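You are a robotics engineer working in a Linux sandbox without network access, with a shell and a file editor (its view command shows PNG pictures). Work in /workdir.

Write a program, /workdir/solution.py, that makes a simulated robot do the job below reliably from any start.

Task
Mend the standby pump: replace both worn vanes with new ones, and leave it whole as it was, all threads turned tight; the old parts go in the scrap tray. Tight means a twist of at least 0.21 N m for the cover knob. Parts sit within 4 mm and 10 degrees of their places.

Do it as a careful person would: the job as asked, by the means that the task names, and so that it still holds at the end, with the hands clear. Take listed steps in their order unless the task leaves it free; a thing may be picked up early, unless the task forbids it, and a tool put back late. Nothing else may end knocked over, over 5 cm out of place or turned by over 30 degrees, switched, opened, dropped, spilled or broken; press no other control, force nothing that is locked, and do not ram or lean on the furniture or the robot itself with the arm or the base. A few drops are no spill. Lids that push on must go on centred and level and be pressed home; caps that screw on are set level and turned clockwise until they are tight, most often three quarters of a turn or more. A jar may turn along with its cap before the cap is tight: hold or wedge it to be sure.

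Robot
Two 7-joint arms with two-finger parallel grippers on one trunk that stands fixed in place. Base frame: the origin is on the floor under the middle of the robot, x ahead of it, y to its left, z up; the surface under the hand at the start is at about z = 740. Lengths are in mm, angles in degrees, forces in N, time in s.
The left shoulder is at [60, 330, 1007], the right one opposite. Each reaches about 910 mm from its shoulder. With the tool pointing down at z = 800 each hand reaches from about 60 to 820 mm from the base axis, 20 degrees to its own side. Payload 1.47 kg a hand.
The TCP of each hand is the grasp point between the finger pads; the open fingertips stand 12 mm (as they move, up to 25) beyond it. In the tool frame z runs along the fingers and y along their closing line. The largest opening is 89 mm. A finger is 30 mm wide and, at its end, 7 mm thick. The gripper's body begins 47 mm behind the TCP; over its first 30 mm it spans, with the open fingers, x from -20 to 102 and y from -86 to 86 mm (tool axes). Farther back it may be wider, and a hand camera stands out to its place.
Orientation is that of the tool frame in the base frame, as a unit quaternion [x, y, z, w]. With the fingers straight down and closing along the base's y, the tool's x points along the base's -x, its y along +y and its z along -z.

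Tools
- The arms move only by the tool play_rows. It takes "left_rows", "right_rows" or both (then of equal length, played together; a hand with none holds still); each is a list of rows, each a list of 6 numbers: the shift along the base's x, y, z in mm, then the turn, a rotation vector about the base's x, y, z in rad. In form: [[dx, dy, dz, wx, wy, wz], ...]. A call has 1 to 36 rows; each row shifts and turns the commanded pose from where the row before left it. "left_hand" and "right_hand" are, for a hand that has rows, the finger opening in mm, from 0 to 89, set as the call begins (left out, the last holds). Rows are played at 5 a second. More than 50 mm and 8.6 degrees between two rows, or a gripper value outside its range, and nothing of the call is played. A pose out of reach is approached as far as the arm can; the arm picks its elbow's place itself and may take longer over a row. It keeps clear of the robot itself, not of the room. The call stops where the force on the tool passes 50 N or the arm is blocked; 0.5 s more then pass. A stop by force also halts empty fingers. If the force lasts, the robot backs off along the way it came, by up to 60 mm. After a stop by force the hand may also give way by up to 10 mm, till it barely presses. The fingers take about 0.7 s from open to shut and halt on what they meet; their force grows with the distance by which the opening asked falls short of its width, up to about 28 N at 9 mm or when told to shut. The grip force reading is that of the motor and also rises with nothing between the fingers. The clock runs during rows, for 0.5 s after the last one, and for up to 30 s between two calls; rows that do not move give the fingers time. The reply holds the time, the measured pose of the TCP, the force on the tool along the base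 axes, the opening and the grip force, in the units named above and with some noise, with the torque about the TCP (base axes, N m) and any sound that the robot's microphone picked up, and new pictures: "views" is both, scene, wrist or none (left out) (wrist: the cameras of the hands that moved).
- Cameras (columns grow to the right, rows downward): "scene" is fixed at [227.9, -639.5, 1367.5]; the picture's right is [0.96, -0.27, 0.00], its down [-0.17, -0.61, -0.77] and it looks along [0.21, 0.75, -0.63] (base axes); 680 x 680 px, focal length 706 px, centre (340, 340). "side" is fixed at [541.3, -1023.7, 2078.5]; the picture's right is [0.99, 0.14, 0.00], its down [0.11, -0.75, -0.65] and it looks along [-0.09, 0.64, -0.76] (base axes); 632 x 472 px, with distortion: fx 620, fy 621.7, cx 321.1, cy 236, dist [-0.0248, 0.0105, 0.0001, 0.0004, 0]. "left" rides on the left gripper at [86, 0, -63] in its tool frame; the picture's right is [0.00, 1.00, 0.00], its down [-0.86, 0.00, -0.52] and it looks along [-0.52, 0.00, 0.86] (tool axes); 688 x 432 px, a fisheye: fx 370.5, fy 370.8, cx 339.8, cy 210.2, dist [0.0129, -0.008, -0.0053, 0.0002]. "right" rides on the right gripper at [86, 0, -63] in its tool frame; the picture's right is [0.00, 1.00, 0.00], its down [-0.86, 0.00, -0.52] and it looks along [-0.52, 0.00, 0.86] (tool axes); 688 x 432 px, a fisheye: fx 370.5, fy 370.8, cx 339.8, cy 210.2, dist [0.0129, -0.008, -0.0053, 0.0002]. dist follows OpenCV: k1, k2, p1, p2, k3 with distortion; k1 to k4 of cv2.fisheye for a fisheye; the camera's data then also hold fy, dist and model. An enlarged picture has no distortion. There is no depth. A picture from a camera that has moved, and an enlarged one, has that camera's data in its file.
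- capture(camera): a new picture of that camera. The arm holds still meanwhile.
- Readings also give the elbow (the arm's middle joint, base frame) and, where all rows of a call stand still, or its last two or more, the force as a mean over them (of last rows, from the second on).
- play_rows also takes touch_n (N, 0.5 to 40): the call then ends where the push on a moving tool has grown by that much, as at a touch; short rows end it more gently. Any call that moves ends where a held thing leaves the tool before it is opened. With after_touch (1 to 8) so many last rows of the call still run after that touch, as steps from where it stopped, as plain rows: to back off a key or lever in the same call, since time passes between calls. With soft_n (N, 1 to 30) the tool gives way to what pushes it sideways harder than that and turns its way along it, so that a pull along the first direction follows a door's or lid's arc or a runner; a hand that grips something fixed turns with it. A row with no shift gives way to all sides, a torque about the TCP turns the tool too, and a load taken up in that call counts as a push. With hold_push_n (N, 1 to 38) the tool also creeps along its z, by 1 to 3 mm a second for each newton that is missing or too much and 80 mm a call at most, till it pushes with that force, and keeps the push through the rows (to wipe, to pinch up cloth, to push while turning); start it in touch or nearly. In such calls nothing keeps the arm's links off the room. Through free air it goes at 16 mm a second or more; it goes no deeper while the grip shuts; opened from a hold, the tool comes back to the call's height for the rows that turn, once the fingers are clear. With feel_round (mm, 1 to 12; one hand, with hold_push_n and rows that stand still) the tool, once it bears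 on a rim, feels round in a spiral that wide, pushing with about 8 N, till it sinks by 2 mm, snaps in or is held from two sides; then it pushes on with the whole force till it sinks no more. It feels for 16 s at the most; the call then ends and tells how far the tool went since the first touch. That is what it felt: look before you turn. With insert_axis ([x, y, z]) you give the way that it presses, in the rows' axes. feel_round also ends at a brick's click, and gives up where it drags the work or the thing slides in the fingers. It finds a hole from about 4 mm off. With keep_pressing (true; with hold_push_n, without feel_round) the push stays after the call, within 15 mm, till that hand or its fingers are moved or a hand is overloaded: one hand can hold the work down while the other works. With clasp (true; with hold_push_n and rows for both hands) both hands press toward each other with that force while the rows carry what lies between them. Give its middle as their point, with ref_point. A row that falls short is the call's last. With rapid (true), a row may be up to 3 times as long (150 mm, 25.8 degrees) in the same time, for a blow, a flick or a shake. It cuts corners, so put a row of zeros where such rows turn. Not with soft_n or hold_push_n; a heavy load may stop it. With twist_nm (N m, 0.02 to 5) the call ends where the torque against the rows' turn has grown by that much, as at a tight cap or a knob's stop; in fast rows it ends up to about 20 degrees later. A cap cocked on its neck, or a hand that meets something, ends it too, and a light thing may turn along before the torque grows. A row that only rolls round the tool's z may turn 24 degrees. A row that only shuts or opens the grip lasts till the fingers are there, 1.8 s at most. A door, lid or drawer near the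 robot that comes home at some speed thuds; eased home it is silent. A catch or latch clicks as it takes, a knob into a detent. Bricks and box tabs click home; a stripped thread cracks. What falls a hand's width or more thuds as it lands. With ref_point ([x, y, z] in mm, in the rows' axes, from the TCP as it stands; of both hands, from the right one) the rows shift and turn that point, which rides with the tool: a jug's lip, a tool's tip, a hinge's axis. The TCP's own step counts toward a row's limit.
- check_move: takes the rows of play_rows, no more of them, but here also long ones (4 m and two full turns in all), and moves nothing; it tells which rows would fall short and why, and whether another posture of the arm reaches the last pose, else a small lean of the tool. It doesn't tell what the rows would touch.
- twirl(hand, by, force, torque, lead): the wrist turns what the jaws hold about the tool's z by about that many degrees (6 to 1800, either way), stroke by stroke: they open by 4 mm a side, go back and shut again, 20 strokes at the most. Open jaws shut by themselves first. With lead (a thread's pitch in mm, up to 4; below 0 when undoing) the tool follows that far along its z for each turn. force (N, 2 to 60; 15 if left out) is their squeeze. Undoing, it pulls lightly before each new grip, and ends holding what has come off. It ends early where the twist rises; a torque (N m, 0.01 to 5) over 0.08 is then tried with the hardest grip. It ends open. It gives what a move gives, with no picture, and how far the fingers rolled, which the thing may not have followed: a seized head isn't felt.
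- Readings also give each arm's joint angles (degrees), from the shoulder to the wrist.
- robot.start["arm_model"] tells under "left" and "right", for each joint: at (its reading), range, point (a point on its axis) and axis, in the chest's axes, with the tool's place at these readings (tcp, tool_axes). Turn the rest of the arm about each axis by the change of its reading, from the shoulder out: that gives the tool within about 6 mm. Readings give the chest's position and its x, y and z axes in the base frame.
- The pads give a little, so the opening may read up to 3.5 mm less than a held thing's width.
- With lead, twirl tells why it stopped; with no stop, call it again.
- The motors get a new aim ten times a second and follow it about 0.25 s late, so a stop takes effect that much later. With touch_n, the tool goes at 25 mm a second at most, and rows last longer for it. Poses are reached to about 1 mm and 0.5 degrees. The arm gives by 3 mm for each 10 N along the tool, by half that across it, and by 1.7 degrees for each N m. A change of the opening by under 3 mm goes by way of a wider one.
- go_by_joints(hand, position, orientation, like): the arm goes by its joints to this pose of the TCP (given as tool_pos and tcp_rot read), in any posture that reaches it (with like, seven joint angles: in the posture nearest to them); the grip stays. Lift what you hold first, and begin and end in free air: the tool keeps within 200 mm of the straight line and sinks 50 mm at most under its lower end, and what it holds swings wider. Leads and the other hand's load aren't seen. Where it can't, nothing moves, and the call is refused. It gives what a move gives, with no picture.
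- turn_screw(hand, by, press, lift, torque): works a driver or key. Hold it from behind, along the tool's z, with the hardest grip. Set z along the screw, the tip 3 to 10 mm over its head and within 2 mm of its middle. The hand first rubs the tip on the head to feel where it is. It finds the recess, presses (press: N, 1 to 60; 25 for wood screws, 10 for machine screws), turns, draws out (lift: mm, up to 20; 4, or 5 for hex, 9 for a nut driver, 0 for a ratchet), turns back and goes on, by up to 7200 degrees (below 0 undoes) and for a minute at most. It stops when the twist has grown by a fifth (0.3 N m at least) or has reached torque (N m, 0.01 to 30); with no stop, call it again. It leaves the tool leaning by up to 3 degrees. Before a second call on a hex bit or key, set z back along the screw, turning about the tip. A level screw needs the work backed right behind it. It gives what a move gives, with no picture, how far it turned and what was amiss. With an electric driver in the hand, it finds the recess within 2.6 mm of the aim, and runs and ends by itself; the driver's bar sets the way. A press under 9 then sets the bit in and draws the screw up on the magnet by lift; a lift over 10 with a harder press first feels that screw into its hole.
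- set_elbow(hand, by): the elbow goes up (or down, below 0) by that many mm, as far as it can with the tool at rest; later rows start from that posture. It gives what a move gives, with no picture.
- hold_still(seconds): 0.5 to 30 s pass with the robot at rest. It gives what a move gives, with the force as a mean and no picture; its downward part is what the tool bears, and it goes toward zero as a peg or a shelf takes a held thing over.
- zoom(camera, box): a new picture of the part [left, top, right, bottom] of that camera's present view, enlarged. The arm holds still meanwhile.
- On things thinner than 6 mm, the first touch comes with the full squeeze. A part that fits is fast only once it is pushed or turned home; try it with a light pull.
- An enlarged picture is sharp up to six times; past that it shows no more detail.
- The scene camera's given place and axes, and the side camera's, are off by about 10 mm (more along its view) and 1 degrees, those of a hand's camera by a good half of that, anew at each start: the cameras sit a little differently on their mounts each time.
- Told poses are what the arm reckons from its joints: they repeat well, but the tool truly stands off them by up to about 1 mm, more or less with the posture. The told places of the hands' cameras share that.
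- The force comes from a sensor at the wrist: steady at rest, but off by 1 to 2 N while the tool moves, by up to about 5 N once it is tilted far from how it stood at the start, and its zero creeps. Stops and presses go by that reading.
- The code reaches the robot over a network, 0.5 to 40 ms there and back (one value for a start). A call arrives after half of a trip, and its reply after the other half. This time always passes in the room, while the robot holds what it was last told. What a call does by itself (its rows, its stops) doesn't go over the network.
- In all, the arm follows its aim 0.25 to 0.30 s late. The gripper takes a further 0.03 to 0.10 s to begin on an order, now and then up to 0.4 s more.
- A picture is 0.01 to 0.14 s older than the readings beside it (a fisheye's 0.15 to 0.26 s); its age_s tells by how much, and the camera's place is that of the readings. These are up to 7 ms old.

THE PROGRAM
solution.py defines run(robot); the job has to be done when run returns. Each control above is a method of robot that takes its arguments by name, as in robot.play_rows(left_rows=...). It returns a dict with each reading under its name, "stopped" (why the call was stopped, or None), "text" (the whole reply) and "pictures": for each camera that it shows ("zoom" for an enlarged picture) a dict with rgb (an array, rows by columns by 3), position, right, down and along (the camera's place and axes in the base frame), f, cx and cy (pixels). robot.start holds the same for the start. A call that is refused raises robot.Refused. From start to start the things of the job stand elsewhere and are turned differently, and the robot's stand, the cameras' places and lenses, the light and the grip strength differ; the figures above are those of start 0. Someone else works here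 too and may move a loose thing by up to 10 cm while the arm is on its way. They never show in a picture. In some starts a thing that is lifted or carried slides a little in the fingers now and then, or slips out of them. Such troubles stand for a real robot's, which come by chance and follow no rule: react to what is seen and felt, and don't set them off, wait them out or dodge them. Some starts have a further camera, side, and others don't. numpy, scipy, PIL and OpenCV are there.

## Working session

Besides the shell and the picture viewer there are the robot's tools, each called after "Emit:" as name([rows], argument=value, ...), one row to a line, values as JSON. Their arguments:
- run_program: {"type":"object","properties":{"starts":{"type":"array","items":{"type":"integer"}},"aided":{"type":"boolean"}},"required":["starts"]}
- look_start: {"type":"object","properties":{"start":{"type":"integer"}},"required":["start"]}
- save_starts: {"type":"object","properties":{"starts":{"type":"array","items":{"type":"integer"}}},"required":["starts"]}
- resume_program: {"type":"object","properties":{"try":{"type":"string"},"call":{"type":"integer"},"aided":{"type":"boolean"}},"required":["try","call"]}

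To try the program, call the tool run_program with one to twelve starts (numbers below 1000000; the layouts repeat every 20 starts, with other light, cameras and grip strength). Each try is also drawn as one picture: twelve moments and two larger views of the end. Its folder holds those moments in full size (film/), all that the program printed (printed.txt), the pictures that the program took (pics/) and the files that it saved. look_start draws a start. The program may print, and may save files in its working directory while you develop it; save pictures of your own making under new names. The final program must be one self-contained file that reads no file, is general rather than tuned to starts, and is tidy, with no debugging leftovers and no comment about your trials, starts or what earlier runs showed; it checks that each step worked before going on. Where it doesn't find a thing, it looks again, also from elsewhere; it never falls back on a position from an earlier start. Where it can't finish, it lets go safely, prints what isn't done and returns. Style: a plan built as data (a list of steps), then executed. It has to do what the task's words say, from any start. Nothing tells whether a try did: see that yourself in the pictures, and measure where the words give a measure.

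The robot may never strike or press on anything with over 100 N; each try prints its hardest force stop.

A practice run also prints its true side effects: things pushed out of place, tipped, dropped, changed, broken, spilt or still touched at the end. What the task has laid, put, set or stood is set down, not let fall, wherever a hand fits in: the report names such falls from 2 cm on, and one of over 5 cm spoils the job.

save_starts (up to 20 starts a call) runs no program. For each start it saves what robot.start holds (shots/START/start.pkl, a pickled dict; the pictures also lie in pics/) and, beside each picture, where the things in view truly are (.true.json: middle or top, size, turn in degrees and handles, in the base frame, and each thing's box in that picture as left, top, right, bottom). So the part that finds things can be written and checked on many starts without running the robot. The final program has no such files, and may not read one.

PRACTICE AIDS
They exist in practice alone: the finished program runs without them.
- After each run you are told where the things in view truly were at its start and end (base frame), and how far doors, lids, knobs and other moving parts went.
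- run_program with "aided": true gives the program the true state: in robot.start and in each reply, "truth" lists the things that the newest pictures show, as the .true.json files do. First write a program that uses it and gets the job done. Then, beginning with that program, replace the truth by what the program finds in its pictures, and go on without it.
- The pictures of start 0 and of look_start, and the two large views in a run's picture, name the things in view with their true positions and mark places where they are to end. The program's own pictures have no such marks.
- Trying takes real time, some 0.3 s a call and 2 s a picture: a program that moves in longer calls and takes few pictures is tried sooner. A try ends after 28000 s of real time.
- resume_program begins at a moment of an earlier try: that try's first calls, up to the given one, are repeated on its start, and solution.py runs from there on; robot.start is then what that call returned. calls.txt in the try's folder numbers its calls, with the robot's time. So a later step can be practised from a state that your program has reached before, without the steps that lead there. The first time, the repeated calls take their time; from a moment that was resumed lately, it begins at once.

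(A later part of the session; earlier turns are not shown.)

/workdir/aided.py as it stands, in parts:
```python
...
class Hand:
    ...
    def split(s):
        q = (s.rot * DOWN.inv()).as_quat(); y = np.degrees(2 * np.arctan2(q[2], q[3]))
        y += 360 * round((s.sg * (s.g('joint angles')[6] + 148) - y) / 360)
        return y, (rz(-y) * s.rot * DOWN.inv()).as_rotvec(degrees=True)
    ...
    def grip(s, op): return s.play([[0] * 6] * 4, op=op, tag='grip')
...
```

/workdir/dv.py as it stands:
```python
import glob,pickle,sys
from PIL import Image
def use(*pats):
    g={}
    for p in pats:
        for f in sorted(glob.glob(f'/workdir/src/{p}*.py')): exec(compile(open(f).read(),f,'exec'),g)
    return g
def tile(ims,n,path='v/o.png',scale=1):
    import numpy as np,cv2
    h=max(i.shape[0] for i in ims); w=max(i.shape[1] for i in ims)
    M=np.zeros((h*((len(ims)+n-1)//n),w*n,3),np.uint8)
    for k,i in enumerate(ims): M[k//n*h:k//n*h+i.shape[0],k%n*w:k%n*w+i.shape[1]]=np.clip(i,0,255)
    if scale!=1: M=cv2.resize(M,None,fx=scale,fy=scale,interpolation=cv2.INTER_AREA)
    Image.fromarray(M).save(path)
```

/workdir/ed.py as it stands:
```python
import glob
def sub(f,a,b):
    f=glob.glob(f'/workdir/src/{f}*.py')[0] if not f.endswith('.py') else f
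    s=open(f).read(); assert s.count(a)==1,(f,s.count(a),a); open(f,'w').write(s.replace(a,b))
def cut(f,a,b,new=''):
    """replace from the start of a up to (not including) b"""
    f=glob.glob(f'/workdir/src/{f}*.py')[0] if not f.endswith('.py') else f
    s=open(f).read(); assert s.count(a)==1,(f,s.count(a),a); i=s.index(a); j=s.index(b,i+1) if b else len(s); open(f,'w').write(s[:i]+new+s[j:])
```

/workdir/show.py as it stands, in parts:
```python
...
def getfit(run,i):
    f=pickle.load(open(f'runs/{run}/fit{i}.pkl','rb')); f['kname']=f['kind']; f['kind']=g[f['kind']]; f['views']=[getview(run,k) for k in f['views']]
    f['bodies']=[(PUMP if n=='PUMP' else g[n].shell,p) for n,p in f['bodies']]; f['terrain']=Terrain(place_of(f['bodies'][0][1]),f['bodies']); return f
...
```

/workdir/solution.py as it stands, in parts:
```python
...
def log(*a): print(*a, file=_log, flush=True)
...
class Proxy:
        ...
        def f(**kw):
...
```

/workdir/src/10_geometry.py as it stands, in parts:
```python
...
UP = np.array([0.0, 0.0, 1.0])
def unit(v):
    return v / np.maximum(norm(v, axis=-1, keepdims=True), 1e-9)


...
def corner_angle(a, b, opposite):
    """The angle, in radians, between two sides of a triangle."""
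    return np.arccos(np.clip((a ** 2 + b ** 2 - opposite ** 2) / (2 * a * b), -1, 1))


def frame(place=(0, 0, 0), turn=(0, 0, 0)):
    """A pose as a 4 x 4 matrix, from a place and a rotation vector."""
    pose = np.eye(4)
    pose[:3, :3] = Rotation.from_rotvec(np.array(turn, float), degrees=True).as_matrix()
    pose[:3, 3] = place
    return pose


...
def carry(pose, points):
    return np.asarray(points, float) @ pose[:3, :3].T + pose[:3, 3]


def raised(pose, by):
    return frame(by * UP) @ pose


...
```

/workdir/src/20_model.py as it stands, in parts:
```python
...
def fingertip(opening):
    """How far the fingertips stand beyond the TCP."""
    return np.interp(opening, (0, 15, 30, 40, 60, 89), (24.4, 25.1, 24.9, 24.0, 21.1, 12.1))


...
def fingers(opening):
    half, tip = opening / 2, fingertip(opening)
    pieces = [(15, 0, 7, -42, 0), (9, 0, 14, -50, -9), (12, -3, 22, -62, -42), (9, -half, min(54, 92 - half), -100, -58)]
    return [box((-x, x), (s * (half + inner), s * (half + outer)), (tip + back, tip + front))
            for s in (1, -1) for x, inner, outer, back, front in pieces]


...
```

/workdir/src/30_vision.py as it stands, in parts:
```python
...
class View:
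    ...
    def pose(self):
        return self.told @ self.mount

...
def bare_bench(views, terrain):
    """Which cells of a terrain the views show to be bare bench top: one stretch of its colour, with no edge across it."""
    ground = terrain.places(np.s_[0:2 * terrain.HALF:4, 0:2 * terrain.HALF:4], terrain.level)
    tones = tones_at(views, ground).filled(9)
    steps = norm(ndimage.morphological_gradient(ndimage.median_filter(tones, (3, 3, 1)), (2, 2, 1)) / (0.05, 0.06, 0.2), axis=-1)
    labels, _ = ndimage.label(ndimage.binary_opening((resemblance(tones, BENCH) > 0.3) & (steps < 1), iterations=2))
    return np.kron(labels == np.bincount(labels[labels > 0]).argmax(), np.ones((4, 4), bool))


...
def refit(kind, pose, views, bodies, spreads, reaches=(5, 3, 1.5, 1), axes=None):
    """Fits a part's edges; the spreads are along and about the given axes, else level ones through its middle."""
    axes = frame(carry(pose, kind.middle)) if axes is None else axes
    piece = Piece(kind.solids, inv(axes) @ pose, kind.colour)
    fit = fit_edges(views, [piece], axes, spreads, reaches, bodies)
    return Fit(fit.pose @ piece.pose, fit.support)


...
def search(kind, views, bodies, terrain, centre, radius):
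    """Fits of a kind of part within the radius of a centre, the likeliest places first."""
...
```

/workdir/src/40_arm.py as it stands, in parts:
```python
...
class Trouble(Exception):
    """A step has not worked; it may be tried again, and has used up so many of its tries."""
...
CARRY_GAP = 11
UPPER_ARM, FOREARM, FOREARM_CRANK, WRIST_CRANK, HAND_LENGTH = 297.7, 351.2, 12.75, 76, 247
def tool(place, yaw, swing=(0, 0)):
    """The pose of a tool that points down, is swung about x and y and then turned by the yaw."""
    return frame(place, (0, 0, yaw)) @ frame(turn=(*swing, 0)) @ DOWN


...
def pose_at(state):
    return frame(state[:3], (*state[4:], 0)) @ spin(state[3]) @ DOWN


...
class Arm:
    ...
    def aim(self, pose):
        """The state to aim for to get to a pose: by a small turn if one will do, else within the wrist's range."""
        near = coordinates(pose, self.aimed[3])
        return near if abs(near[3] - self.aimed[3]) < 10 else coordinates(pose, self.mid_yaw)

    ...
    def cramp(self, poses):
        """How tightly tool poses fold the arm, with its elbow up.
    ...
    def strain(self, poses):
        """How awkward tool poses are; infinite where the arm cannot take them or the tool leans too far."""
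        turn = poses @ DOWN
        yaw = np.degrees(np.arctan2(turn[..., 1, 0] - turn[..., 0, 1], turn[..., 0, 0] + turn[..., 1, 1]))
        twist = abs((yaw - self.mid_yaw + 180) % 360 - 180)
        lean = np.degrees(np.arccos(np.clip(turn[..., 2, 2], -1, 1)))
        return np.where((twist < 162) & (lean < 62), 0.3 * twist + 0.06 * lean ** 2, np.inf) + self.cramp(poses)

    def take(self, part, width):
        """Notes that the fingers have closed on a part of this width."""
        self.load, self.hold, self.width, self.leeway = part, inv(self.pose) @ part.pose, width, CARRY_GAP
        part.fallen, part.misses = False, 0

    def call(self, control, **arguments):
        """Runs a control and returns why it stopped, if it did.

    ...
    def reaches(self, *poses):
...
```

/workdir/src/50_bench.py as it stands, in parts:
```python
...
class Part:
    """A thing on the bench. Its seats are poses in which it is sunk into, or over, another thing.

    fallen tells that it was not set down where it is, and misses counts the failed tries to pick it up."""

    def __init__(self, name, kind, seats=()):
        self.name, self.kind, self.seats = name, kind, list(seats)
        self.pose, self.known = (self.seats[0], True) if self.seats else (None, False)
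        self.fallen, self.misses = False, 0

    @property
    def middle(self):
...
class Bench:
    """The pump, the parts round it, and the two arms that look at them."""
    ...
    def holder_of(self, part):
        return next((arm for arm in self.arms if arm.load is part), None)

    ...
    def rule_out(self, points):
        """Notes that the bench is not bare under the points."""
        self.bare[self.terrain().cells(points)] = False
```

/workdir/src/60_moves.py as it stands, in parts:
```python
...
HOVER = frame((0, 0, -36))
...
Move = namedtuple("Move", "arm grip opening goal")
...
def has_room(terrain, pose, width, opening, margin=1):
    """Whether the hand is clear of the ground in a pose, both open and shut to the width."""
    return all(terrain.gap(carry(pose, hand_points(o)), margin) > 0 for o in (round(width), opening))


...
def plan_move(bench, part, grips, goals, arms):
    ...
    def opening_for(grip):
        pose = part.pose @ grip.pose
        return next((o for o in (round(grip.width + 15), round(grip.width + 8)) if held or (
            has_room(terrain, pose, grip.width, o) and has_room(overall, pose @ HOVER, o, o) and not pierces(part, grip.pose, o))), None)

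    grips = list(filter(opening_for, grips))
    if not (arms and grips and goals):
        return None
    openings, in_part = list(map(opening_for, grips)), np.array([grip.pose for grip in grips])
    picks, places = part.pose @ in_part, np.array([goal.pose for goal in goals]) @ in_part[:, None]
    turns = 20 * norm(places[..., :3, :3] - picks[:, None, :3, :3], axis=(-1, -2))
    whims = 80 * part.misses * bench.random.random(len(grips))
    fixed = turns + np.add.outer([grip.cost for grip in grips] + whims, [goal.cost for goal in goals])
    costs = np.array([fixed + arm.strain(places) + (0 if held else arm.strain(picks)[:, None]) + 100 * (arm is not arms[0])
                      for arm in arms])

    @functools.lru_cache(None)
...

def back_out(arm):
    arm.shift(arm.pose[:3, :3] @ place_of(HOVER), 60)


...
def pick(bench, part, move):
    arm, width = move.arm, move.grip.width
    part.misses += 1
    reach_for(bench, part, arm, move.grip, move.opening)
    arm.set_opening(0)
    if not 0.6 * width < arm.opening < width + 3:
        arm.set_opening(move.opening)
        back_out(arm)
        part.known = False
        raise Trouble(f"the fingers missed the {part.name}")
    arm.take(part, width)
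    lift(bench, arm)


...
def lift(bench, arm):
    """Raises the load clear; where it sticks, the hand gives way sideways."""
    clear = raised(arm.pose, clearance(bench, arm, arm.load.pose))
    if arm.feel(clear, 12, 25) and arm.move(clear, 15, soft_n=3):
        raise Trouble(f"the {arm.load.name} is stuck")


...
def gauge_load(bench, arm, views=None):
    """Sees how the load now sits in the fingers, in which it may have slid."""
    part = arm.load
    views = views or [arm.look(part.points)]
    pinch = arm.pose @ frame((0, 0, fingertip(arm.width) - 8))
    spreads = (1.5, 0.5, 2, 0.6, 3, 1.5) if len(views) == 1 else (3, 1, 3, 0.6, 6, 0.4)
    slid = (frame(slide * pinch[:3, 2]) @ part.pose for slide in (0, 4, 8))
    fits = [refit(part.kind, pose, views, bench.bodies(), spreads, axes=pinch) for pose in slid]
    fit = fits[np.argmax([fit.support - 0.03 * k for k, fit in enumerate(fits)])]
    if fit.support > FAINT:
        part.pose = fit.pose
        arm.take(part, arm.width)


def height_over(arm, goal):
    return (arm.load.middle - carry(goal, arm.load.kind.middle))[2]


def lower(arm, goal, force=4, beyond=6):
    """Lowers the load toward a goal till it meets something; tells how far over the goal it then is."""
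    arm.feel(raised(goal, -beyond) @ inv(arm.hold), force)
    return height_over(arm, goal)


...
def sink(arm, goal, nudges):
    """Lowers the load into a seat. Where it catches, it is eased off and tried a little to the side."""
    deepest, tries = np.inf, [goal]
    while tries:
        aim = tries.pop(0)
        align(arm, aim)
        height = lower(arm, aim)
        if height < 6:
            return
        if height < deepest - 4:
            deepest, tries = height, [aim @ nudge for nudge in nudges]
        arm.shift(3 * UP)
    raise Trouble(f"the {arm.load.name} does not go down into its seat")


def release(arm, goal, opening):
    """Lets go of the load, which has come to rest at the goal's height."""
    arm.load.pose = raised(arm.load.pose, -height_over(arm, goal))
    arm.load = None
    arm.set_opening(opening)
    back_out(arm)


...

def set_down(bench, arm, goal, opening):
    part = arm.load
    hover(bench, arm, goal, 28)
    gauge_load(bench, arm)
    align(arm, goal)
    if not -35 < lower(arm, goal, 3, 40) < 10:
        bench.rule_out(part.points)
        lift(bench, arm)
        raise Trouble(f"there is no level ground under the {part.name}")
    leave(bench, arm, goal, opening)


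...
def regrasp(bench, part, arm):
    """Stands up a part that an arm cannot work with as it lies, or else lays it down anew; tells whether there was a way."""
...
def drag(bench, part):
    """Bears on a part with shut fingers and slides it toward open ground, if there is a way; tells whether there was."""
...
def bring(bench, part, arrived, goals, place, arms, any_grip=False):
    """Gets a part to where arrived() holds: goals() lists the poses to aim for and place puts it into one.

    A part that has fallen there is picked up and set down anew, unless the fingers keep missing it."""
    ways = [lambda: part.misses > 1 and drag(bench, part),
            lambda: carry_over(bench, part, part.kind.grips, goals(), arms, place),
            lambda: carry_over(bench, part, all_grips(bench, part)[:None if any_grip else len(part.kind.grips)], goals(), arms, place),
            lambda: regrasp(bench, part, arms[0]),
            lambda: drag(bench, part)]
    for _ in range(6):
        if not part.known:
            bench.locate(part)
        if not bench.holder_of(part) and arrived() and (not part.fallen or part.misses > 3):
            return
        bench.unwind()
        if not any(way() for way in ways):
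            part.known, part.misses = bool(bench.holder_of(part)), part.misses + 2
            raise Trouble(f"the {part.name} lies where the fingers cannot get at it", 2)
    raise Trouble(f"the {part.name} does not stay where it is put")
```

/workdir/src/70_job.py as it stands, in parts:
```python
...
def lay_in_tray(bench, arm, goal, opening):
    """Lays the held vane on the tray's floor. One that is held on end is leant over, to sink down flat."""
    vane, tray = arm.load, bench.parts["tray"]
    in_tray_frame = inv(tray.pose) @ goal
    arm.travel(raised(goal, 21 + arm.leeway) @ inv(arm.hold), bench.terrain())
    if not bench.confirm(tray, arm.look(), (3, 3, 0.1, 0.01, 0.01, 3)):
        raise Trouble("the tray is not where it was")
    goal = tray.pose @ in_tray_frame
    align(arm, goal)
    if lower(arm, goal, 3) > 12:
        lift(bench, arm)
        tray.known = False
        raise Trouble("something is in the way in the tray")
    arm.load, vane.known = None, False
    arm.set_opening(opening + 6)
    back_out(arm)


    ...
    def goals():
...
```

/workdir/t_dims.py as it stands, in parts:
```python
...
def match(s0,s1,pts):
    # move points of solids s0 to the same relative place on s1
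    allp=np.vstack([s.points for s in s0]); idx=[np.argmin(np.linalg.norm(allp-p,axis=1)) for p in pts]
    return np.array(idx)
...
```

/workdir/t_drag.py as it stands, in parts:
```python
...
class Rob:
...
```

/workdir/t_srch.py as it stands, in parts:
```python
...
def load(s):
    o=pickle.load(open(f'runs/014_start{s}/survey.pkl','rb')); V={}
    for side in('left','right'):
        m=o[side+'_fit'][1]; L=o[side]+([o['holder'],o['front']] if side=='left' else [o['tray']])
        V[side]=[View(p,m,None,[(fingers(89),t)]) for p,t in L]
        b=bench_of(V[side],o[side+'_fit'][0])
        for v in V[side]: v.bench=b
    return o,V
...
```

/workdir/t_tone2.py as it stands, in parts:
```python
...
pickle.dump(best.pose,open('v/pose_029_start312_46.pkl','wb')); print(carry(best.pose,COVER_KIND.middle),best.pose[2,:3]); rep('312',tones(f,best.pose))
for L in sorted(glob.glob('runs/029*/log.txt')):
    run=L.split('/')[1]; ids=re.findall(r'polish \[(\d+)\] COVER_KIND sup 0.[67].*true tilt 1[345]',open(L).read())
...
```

View /workdir/v/o.png

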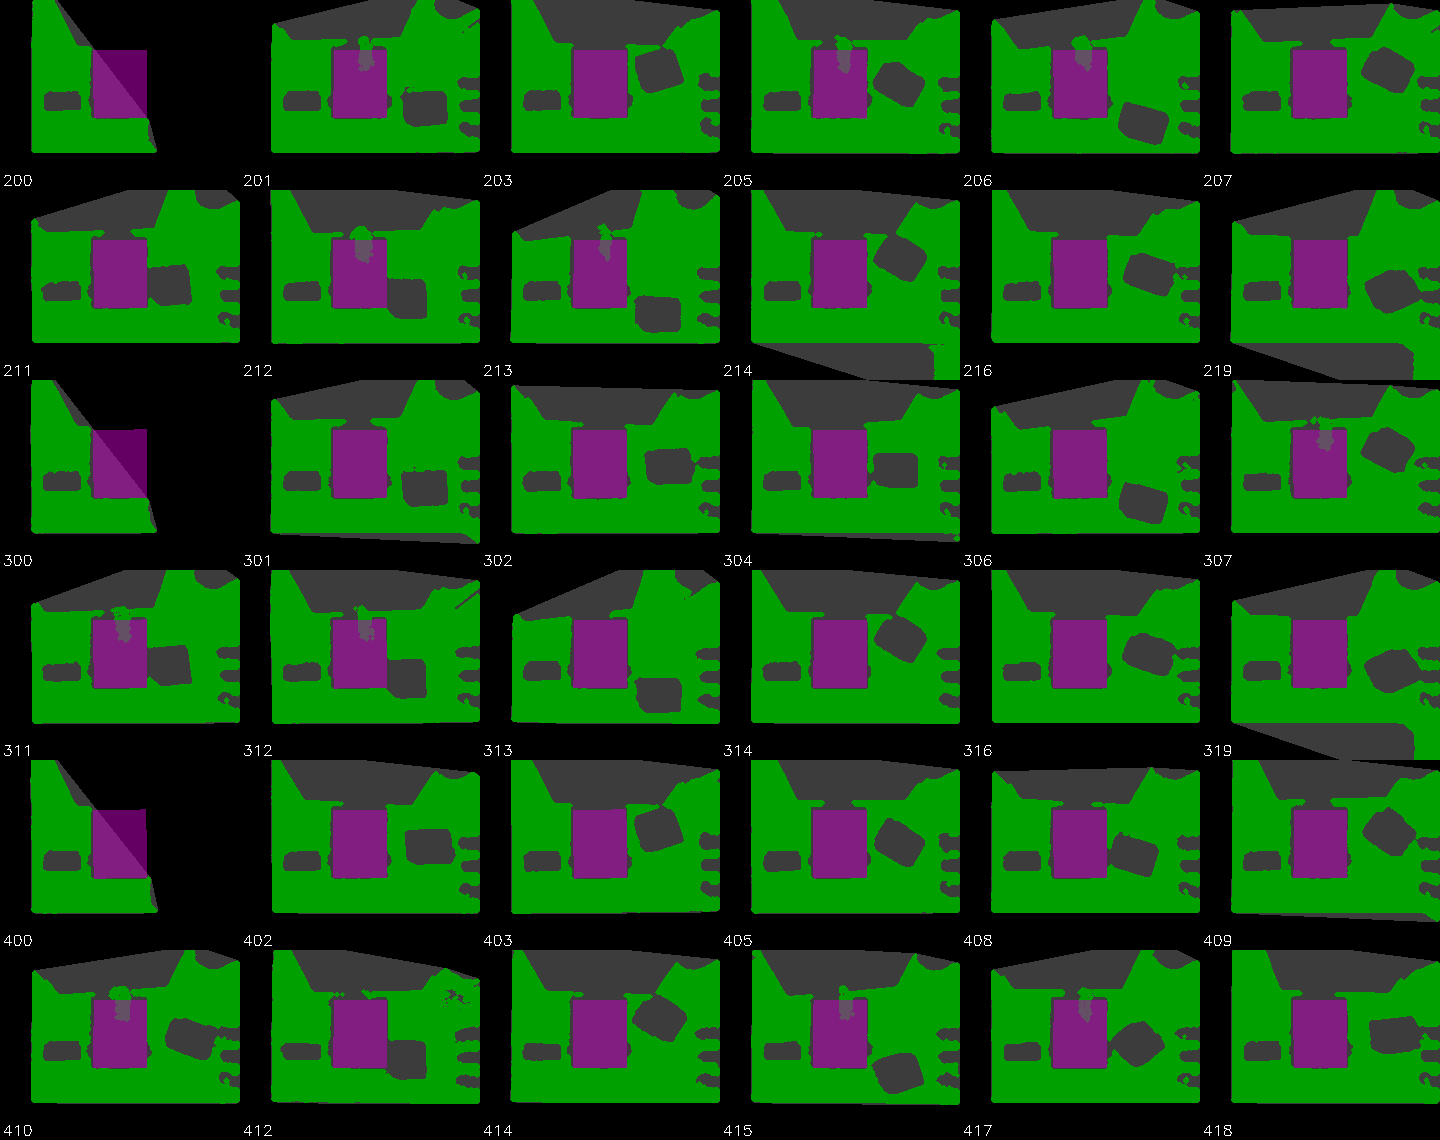

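```bash
cd /workdir && python3 - <<'E'
from ed import *
sub('30','''    """Which cells of a terrain the views show to be bare bench top: one stretch of its colour, with no edge across it."""''',
'''    """Which cells of a terrain the views show to be bare bench top: its colour, reached from the middle over no edge."""''')
sub('30','''    return np.kron(labels == np.bincount(labels[labels > 0]).argmax(), np.ones((4, 4), bool))''',
'''    near = norm(ground - ground.mean((0, 1)), axis=-1) < 190
    return np.kron(np.isin(labels, labels[near & (labels > 0)]), np.ones((4, 4), bool))''')

# plan_move: grip by grip, to keep the memory small
cut('60','''    openings, in_part = list(map(opening_for, grips))''','def back_out(','''    goal_poses, goal_costs = np.array([goal.pose for goal in goals]), np.array([goal.cost for goal in goals])

    def costs_for(grip):
        start, ends = part.pose @ grip.pose, goal_poses @ grip.pose
        fixed = grip.cost + goal_costs + 20 * norm(ends[:, :3, :3] - start[:3, :3], axis=(1, 2)) + 80 * part.misses * bench.random.random()
        return [fixed + arm.strain(ends) + (0 if held else arm.strain(start)) + 100 * (arm is not arms[0]) for arm in arms]

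    @functools.lru_cache(None)
    def pick_reached(g, arm):
        return bool(held) or arm.reaches(part.pose @ grips[g].pose @ HOVER, part.pose @ grips[g].pose)

    openings, costs, refusals = list(map(opening_for, grips)), np.array(list(map(costs_for, grips)), np.float32), 0
    for index in np.argsort(costs, axis=None)[:min(np.isfinite(costs).sum(), 20000)]:
        g, a, k = np.unravel_index(index, costs.shape)
        start, end = part.pose @ grips[g].pose, goals[k].pose @ grips[g].pose
        if has_room(terrain, end, grips[g].width, openings[g]) and arms[a].stays_open(start, end) and pick_reached(g, arms[a]):
            if arms[a].reaches(raised(start, 40), raised(end, 40), end):
                return Move(arms[a], grips[g], openings[g], goals[k].pose)
            refusals += 1
            if refusals > 40:
                break
    return None


''')
E
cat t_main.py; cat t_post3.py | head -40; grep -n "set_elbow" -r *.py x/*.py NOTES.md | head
```

```text
from t_drag import *
b=Bench(Rob())
for P in [(420,10),(470,110),(420,-40),(420,110),(420,-90),(420,60)]:
    b.pump=frame((*P,740)); b.parts={}; set_pump(b,b.pump); b.add('holder',HOLDER_KIND,[b.pump@frame((-10,220,0))]); T=b.terrain(); print(P)
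    for a in b.arms:
        print('  ',a.side,'calib',[float(a.cramp(a.viewpoint(carry(b.pump,80*UP),a.sign*y,p,d)).round()) for y,p,d in CALIBRATION],
          'looks',{n:len(a.lookouts(carry(b.pump,p),d,T)) for n,p,d in [('rotor',(0,0,77),160),('v1',(-10,190,22),167),('v2',(-10,250,22),167),('hold',(-10,220,7),220),('tray',(-124,-198,12),245),('tray2',(116,-250,12),245),('lk',(-75,145,22),167),*((k,t,300) for k,t in enumerate(TOUR))]},
          'grips',[float(a.cramp(b.pump@tool(p,0)).round()) for p in [(-75,145,52),(-75,145,88),(-10,250,53),(-10,250,130),(-35,250,53),(125,240,66),(0,-82,114),(0,82,114),(0,-145,52),(-124,-198,50)]])
from t_post2 import *
E=np.array([r[-1][3] for r in R]); bl=A[:,7]>0
print('blocked elbows'); 
seen=set()
for r in R:
    if r[7]:
        k=(r[10],*np.round(r[-1][3]/25))
        if k not in seen: seen.add(k); print(r[10],r[11],r[-1][3],r[12],r[13])
print('free: min x per y bin')
for lo in range(-650,650,100):
    k=(E[:,1]>=lo)&(E[:,1]<lo+100)&~bl
    if k.any(): i=np.flatnonzero(k)[E[k,0].argmin()]; print(lo,k.sum(),E[i],R[i][10])
x/post.py:14:        t=time.time(); s=a.call('set_elbow',hand='left',by=200); J(f'  elbow {s} {time.time()-t:.1f}')
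x/reach.py:8:        if elbow: a.call('set_elbow',hand='left',by=elbow)
```

```bash
cd /workdir && cat > t_span.py <<'E'
from t_drag import *
import re
b=Bench(Rob()); R=[]
def span(a,pose):
    along=pose[:3,2]; wrist=pose[:3,3]-HAND_LENGTH*along-a.shoulder; fore=wrist*(1-UP)
    for _ in range(4):
        end=wrist-WRIST_CRANK*unit(np.cross(along,np.cross(fore,along))); s,out=norm(end),unit(end*(1-UP)); rise=np.arcsin(end[2]/s)
        slope=rise-corner_angle(s,FOREARM,UPPER_ARM)-np.radians(FOREARM_CRANK); fore=out*np.cos(slope)+UP*np.sin(slope)
    return s
for L in glob.glob('runs/029*/log.txt')+glob.glob('runs/030*/log.txt'):
    for l in open(L):
        m=re.match(r'\s+#(\d+) t\S+ \d+ ([lr]) \[([^\]]*)\].*J\[([^\]]*)\](.*)',l)
        if m:
            a=b.left if m[2]=='l' else b.right; st=np.array(m[3].split(),float); J=np.array(m[4].split(),float)
            R.append((span(a,pose_at(st)),J[3],abs(J[2]),'leant' in l or 'blocked' in l,np.hypot(*st[4:]),L[14:17],m[1],st))
A=np.array([r[:5] for r in R],float)
for lo in range(170,330,10):
    k=(A[:,0]>=lo)&(A[:,0]<lo+10)
    if k.any(): print(lo,k.sum(),'j4',np.percentile(A[k,1],[0,50,100]),'j3',np.percentile(A[k,2],[50,90,100]),'touch',A[k,3].sum(),'leaning',(A[k,4]>20).sum())
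for r in R:
    if r[3]: print(round(r[0]),r[1:3],r[5:])
E
python3 t_span.py 2>&1 | grep -v Warn; python3 t_main.py | cut -c1-330
```

```text
200 4 j4 [166.  166.5 167. ] j3 [ 7.  12.4 13. ] touch 0.0 leaning 1
210 3 j4 [168. 169. 170.] j3 [101.  101.8 102. ] touch 2.0 leaning 3
220 27 j4 [160. 163. 176.] j3 [18.  38.4 41. ] touch 0.0 leaning 1
230 29 j4 [160. 161. 162.] j3 [14.  33.4 38. ] touch 0.0 leaning 1
240 10 j4 [159.  159.5 160. ] j3 [15.  33.5 38. ] touch 0.0 leaning 1
250 20 j4 [156.  157.5 163. ] j3 [ 13.   42.7 103. ] touch 0.0 leaning 2
260 38 j4 [154. 155. 157.] j3 [13. 16. 48.] touch 0.0 leaning 0
270 48 j4 [152. 154. 160.] j3 [11.  24.3 96. ] touch 0.0 leaning 1
280 13 j4 [151. 151. 152.] j3 [17. 37. 47.] touch 0.0 leaning 4
290 41 j4 [144. 150. 153.] j3 [ 20.  74. 118.] touch 0.0 leaning 6
300 73 j4 [145. 148. 148.] j3 [ 22.   52.8 112. ] touch 0.0 leaning 2
310 60 j4 [143. 145. 148.] j3 [ 13.5 102.1 116. ] touch 0.0 leaning 3
320 97 j4 [136. 143. 146.] j3 [ 14.  40. 112.] touch 0.0 leaning 4
218 (np.float64(170.0), np.float64(101.0)) ('412', '158', array([326.8, 398. , 836.6,  50.8, -44.7, -41.1]))
220 (np.float64(169.0), np.float64(102.0)) ('412', '161', array([323.3, 399.8, 828.8,  50.3, -44.2, -39.6]))
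(420, 10)
   left calib [0.0, 0.0, 0.0, 0.0, 0.0, 0.0] looks {'rotor': 5, 'v1': 5, 'v2': 5, 'hold': 5, 'tray': 5, 'tray2': 1, 'lk': 5, 0: 5, 1: 5, 2: 5, 3: 5, 4: 1, 5: 5, 6: 1} grips [20.0, 13.0, 0.0, 0.0, 21.0, 0.0, 0.0, 0.0, 0.0, 0.0]
   right calib [0.0, 0.0, 0.0, 0.0, 0.0, 0.0] looks {'rotor': 5, 'v1': 5, 'v2': 5, 'hold': 3, 'tray': 5, 'tray2': 5, 'lk': 5, 0: 5, 1: 5, 2: 5, 3: 1, 4: 5, 5: 1, 6: 5} grips [0.0, 0.0, 0.0, 0.0, 0.0, inf, 0.0, 0.0, 0.0, inf]
(470, 110)
   left calib [0.0, 0.0, 0.0, 0.0, 0.0, 0.0] looks {'rotor': 5, 'v1': 5, 'v2': 5, 'hold': 5, 'tray': 5, 'tray2': 2, 'lk': 5, 0: 5, 1: 5, 2: 5, 3: 5, 4: 2, 5: 5, 6: 1} grips [11.0, 4.0, 0.0, 0.0, 0.0, 0.0, 0.0, 0.0, 0.0, 0.0]
   right calib [0.0, 0.0, 0.0, 0.0, 0.0, 0.0] looks {'rotor': 5, 'v1': 0, 'v2': 0, 'hold': 0, 'tray': 5, 'tray2': 4, 'lk': 5, 0: 4, 1: 2, 2: 5, 3: 0, 4: 5, 5: 0, 6: 5} grips [0.0, 0.0, inf, inf, inf, inf, 0.0, 0.0, 0.0, 0.0]
(420, -40)
   left calib [0.0, 0.0, 0.0, 0.0, 0.0, 0.0] looks {'rotor': 5, 'v1': 5, 'v2': 5, 'hold': 5, 'tray': 5, 'tray2': 0, 'lk': 5, 0: 5, 1: 5, 2: 5, 3: 5, 4: 1, 5: 5, 6: 0} grips [0.0, 0.0, 0.0, 0.0, 8.0, 0.0, 0.0, 0.0, 0.0, 0.0]
   right calib [0.0, 0.0, 0.0, 0.0, 0.0, 0.0] looks {'rotor': 5, 'v1': 5, 'v2': 5, 'hold': 5, 'tray': 4, 'tray2': 5, 'lk': 5, 0: 5, 1: 5, 2: 5, 3: 2, 4: 5, 5: 3, 6: 5} grips [0.0, 0.0, 0.0, 0.0, 0.0, 0.0, 0.0, 0.0, 0.0, inf]
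(420, 110)
   left calib [0.0, 0.0, 0.0, 0.0, 0.0, 0.0] looks {'rotor': 5, 'v1': 5, 'v2': 5, 'hold': 5, 'tray': 5, 'tray2': 2, 'lk': 5, 0: 5, 1: 4, 2: 5, 3: 5, 4: 3, 5: 4, 6: 3} grips [59.0, 51.0, 3.0, 0.0, 27.0, 0.0, 0.0, 0.0, 0.0, 0.0]
   right calib [0.0, 0.0, 0.0, 0.0, 0.0, 0.0] looks {'rotor': 5, 'v1': 1, 'v2': 0, 'hold': 1, 'tray': 5, 'tray2': 5, 'lk': 5, 0: 5, 1: 3, 2: 5, 3: 0, 4: 5, 5: 0, 6: 5} grips [0.0, 0.0, inf, inf, inf, inf, 0.0, 0.0, 0.0, 16.0]
(420, -90)
   left calib [0.0, 0.0, 0.0, 0.0, 0.0, 0.0] looks {'rotor': 5, 'v1': 5, 'v2': 5, 'hold': 5, 'tray': 3, 'tray2': 0, 'lk': 5, 0: 5, 1: 5, 2: 3, 3: 5, 4: 1, 5: 5, 6: 0} grips [0.0, 0.0, 0.0, 0.0, 0.0, 0.0, 0.0, 0.0, 0.0, 0.0]
   right calib [0.0, 0.0, 0.0, 0.0, 0.0, 0.0] looks {'rotor': 5, 'v1': 5, 'v2': 5, 'hold': 5, 'tray': 4, 'tray2': 5, 'lk': 5, 0: 5, 1: 5, 2: 4, 3: 3, 4: 5, 5: 3, 6: 5} grips [0.0, 0.0, 0.0, 0.0, 0.0, 0.0, 0.0, 0.0, 0.0, inf]
(420, 60)
   left calib [0.0, 0.0, 0.0, 0.0, 0.0, 0.0] looks {'rotor': 5, 'v1': 5, 'v2': 5, 'hold': 5, 'tray': 5, 'tray2': 2, 'lk': 5, 0: 5, 1: 4, 2: 5, 3: 5, 4: 3, 5: 4, 6: 1} grips [43.0, 35.0, 3.0, 0.0, 28.0, 0.0, 0.0, 0.0, 0.0, 0.0]
   right calib [0.0, 0.0, 0.0, 0.0, 0.0, 0.0] looks {'rotor': 5, 'v1': 5, 'v2': 1, 'hold': 3, 'tray': 5, 'tray2': 5, 'lk': 5, 0: 5, 1: 3, 2: 5, 3: 1, 4: 5, 5: 1, 6: 5} grips [0.0, 0.0, inf, inf, 0.0, inf, 0.0, 0.0, 0.0, 50.0]
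```

```bash
cd /workdir && python3 - <<'E'
from ed import *
sub('40','''0.3 * twist + 0.06 * lean ** 2, np.inf) + self.cramp(poses)''','''0.3 * twist + 0.06 * lean ** 2, np.inf) + (1 + lean / 6) * self.cramp(poses)

    def stays_open(self, start, end):
        """Whether the arm can pass from one pose to the other without folding up on the way."""
        return all(np.isfinite(self.cramp(pose_at(state))) for state in np.linspace(self.aim(start), self.aim(end), 6)[1:-1])''')
sub('40','''        """Notes that the fingers have closed on a part of this width."""
        self.load, self.hold, self.width, self.leeway = part, inv(self.pose) @ part.pose, width, CARRY_GAP
        part.fallen, part.misses = False, 0
''','''        """Notes that the fingers hold a part of this width, in the pose that it now has."""
        self.load, self.hold, self.width, self.leeway = part, inv(self.pose) @ part.pose, width, CARRY_GAP
''')
sub('50','misses counts the failed tries to pick it up.','misses counts the failed tries to pick it up or seat it.')
sub('60','''            if arms[a].reaches(raised(start, 40), raised(end, 40), end):''','''            if arms[a].reaches(*[raised(start, 40)] * (not held), raised(end, 40), end):''')
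sub('60','''    arm.take(part, width)
    lift(bench, arm)
''','''    part.fallen, part.misses = False, 0
    arm.take(part, width)
    lift(bench, arm)
''')
sub('60','''    slid = (frame(slide * pinch[:3, 2]) @ part.pose for slide in (0, 4, 8))
''','''    downward = unit(pinch[:3, 1] * pinch[2, 1] - UP)
    slid = (frame(slide * downward) @ part.pose for slide in range(0, 30, 4))
''')
sub('60','''    raise Trouble(f"the {arm.load.name} does not go down into its seat")''','''    arm.load.misses += 1
    raise Trouble(f"the {arm.load.name} does not go down into its seat")''')
sub('60','''    arm.load.pose = raised(arm.load.pose, -height_over(arm, goal))
''','''    arm.load.pose, arm.load.misses = raised(arm.load.pose, -height_over(arm, goal)), 0
''')
sub('60','''def set_down(bench, arm, goal, opening):
''','''def set_down(bench, arm, goal, opening):
    """Stands the load on the bench. One that touches too early may hang lower than was seen, and is taken to."""
''')
sub('60','''    if not -35 < lower(arm, goal, 3, 40) < 10:
        bench.rule_out(part.points)
''','''    height = lower(arm, goal, 3, 40)
    if not -35 < height < 10:
        bench.rule_out(part.points)
        part.pose = raised(part.pose, -max(height, 0))
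        arm.take(part, arm.width)
''')
sub('60','''    ways = [lambda: part.misses > 1 and drag(bench, part),''','''    ways = [lambda: part.misses > 1 and (regrasp(bench, part, arms[0]) if bench.holder_of(part) else drag(bench, part)),''')
sub('70','''        tray.known = False
        raise Trouble("something is in the way in the tray")
    arm.load, vane.known = None, False
''','''        tray.known, vane.misses = False, vane.misses + 1
        raise Trouble("something is in the way in the tray")
    arm.load, vane.known, vane.misses = None, False, 0
''')
E
cat > t_gauge.py <<'E'
from show import *
import re
W={'KNOB_KIND':31.6,'COVER_KIND':28}
for L in sorted(glob.glob(sys.argv[1]+'/log.txt')):
    run=L.split('/')[1]; lines=[l for l in open(L)]; out=[]
    for i in range(len(lines)-2):
        if all(l.startswith('   refit') for l in lines[i:i+3]) and not lines[i-1].startswith('   refit') and not (i+3<len(lines) and lines[i+3].startswith('   refit')):
            n=int(re.search(r'\[(\d+)\]',lines[i])[1]); f=getfit(run,n); k=f['kind']; v=f['views'][0]
            op=pickle.load(open(f"runs/{run}/view{pickle.load(open(f'runs/{run}/fit{n}.pkl','rb'))['views'][0]}.pkl",'rb'))[4]
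            pinch=v.tool@frame((0,0,fingertip(op)-8)); sp=(1.5, 0.5, 2, 0.6, 3, 1.5) if len(f['views'])==1 else (3, 1, 3, 0.6, 6, 0.4)
            for w in f['views'][1:]: w.own.append((fingers(op),v.tool))
            down=unit(pinch[:3,1]*pinch[2,1]-UP); t=time.time()
            fits=[refit(k,frame(s*down)@f['first'],f['views'],f['bodies'],sp,axes=pinch) for s in range(0,30,4)]
            j=int(np.argmax([x.support-.03*q for q,x in enumerate(fits)])); c=carry(fits[j].pose,k.middle)
            tr=min((x for x in f['truth'] if 'centre' in x),key=lambda x:norm(c-x['centre']))
            margin=fits[j].support-.03*j-max(x.support-.03*q for q,x in enumerate(fits) if q>2)
            out.append(f"{f['kname'][0]}{len(f['views'])}:{j}/{fits[j].support:.2f}/m{margin:.2f}/e{norm(c-tr['centre']):.1f}")
    print(run[-3:],*out,'%.1fs'%(time.time()-t),flush=True)
E
(timeout 550 python3 t_gauge.py 'runs/030_start41*' &  timeout 550 python3 t_gauge.py 'runs/030_start40*'; wait)
```

```text
400 K1:0/0.67/m0.56/e1.8 K1:1/0.61/m0.30/e4.2 C1:0/0.80/m0.60/e1.1 N2:0/0.69/m0.25/e1.1 N2:0/0.69/m0.35/e2.8 C1:0/0.73/m0.14/e1.9 K1:0/0.71/m0.61/e2.4 K1:0/0.67/m0.58/e1.6 0.3s
410 K1:0/0.72/m0.68/e1.5 K1:0/0.67/m0.40/e1.9 C1:0/0.69/m0.65/e0.6 N2:0/0.66/m0.24/e2.1 N2:0/0.68/m0.19/e1.5 C1:0/0.72/m0.61/e1.0 K1:0/0.74/m0.58/e1.4 K1:0/0.72/m0.57/e1.0 0.3s
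412 K1:1/0.49/m0.34/e2.4 K1:0/0.66/m0.46/e0.9 C1:0/0.64/m0.23/e0.9 0.3s
414 K1:0/0.49/m0.35/e1.5 0.3s
402 K1:0/0.65/m0.44/e1.8 K1:0/0.71/m0.55/e2.0 C1:0/0.68/m0.59/e0.9 N2:0/0.78/m0.28/e1.5 N2:0/0.71/m0.27/e1.8 C1:0/0.67/m0.46/e0.7 K1:0/0.74/m0.58/e1.0 K1:0/0.76/m0.56/e0.8 K1:0/0.72/m0.56/e1.0 0.3s
415 K1:0/0.66/m0.50/e1.5 K1:0/0.68/m0.54/e1.2 C1:0/0.72/m0.36/e1.4 N2:0/0.69/m0.25/e2.1 N2:0/0.70/m0.33/e2.6 C1:0/0.78/m0.19/e0.6 K1:0/0.79/m0.56/e2.3 K1:0/0.63/m0.58/e1.6 K1:0/0.64/m0.51/e1.2 0.3s
417 K1:0/0.76/m0.58/e1.7 K1:0/0.67/m0.52/e1.9 C1:0/0.73/m0.37/e2.1 N1:0/0.06/m0.00/e28.7 N1:0/0.05/m0.00/e28.7 N1:6/0.28/m0.00/e4.8 N1:7/0.31/m0.00/e2.1 0.2s
403 K1:0/0.66/m0.55/e1.2 K1:0/0.67/m0.54/e0.2 C1:0/0.78/m0.07/e0.4 N2:0/0.74/m0.28/e1.6 N2:0/0.65/m0.24/e2.0 C1:0/0.62/m0.10/e0.5 K1:0/0.69/m0.58/e1.4 K1:0/0.75/m0.60/e1.8 0.3s
405 K1:0/0.57/m0.34/e1.9 K1:0/0.71/m0.48/e2.4 C1:0/0.69/m0.09/e1.4 N2:0/0.77/m0.33/e1.8 N2:0/0.59/m0.20/e0.8 C1:0/0.69/m0.31/e1.1 K1:0/0.70/m0.56/e0.3 K1:0/0.68/m0.58/e1.2 0.4s
418 K1:0/0.82/m0.45/e2.7 K1:0/0.75/m0.54/e1.7 K1:0/0.72/m0.54/e1.2 C1:0/0.61/m0.10/e1.2 C1:0/0.32/m0.06/e3.9 N2:0/0.81/m0.37/e1.2 N1:1/0.92/m0.81/e3.6 N1:0/0.63/m0.27/e4.1 N2:0/0.72/m0.37/e1.6 C1:0/0.76/m0.34/e1.1 K1:0/0.72/m0.59/e2.1 K1:0/0.72/m0.57/e0.4 0.5s
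408 K1:0/0.75/m0.53/e1.6 K1:1/0.88/m0.68/e3.0 K1:0/0.62/m0.36/e3.4 C1:0/0.69/m0.08/e1.4 N2:0/0.78/m0.34/e1.6 N2:1/0.68/m0.05/e2.2 N1:0/0.79/m0.30/e2.2 N2:0/0.66/m0.25/e2.3 C1:1/0.68/m0.57/e1.2 K1:0/0.64/m0.47/e1.6 K1:0/0.70/m0.50/e1.2 0.5s
409 K1:0/0.69/m0.27/e3.3 K1:0/0.75/m0.60/e1.9 C1:0/0.71/m0.24/e1.1 N2:0/0.35/m0.09/e14.8 N2:2/0.41/m0.13/e12.0 N2:0/0.37/m0.12/e17.1 N1:0/0.81/m0.71/e1.5 N1:0/0.73/m0.77/e3.2 N1:0/0.68/m0.67/e0.8 N2:0/0.83/m0.33/e1.5 N2:0/0.75/m0.35/e0.8 C1:0/0.64/m0.51/e0.9 K1:0/0.73/m0.64/e1.2 K1:0/0.71/m0.57/e1.0 0.3s
```

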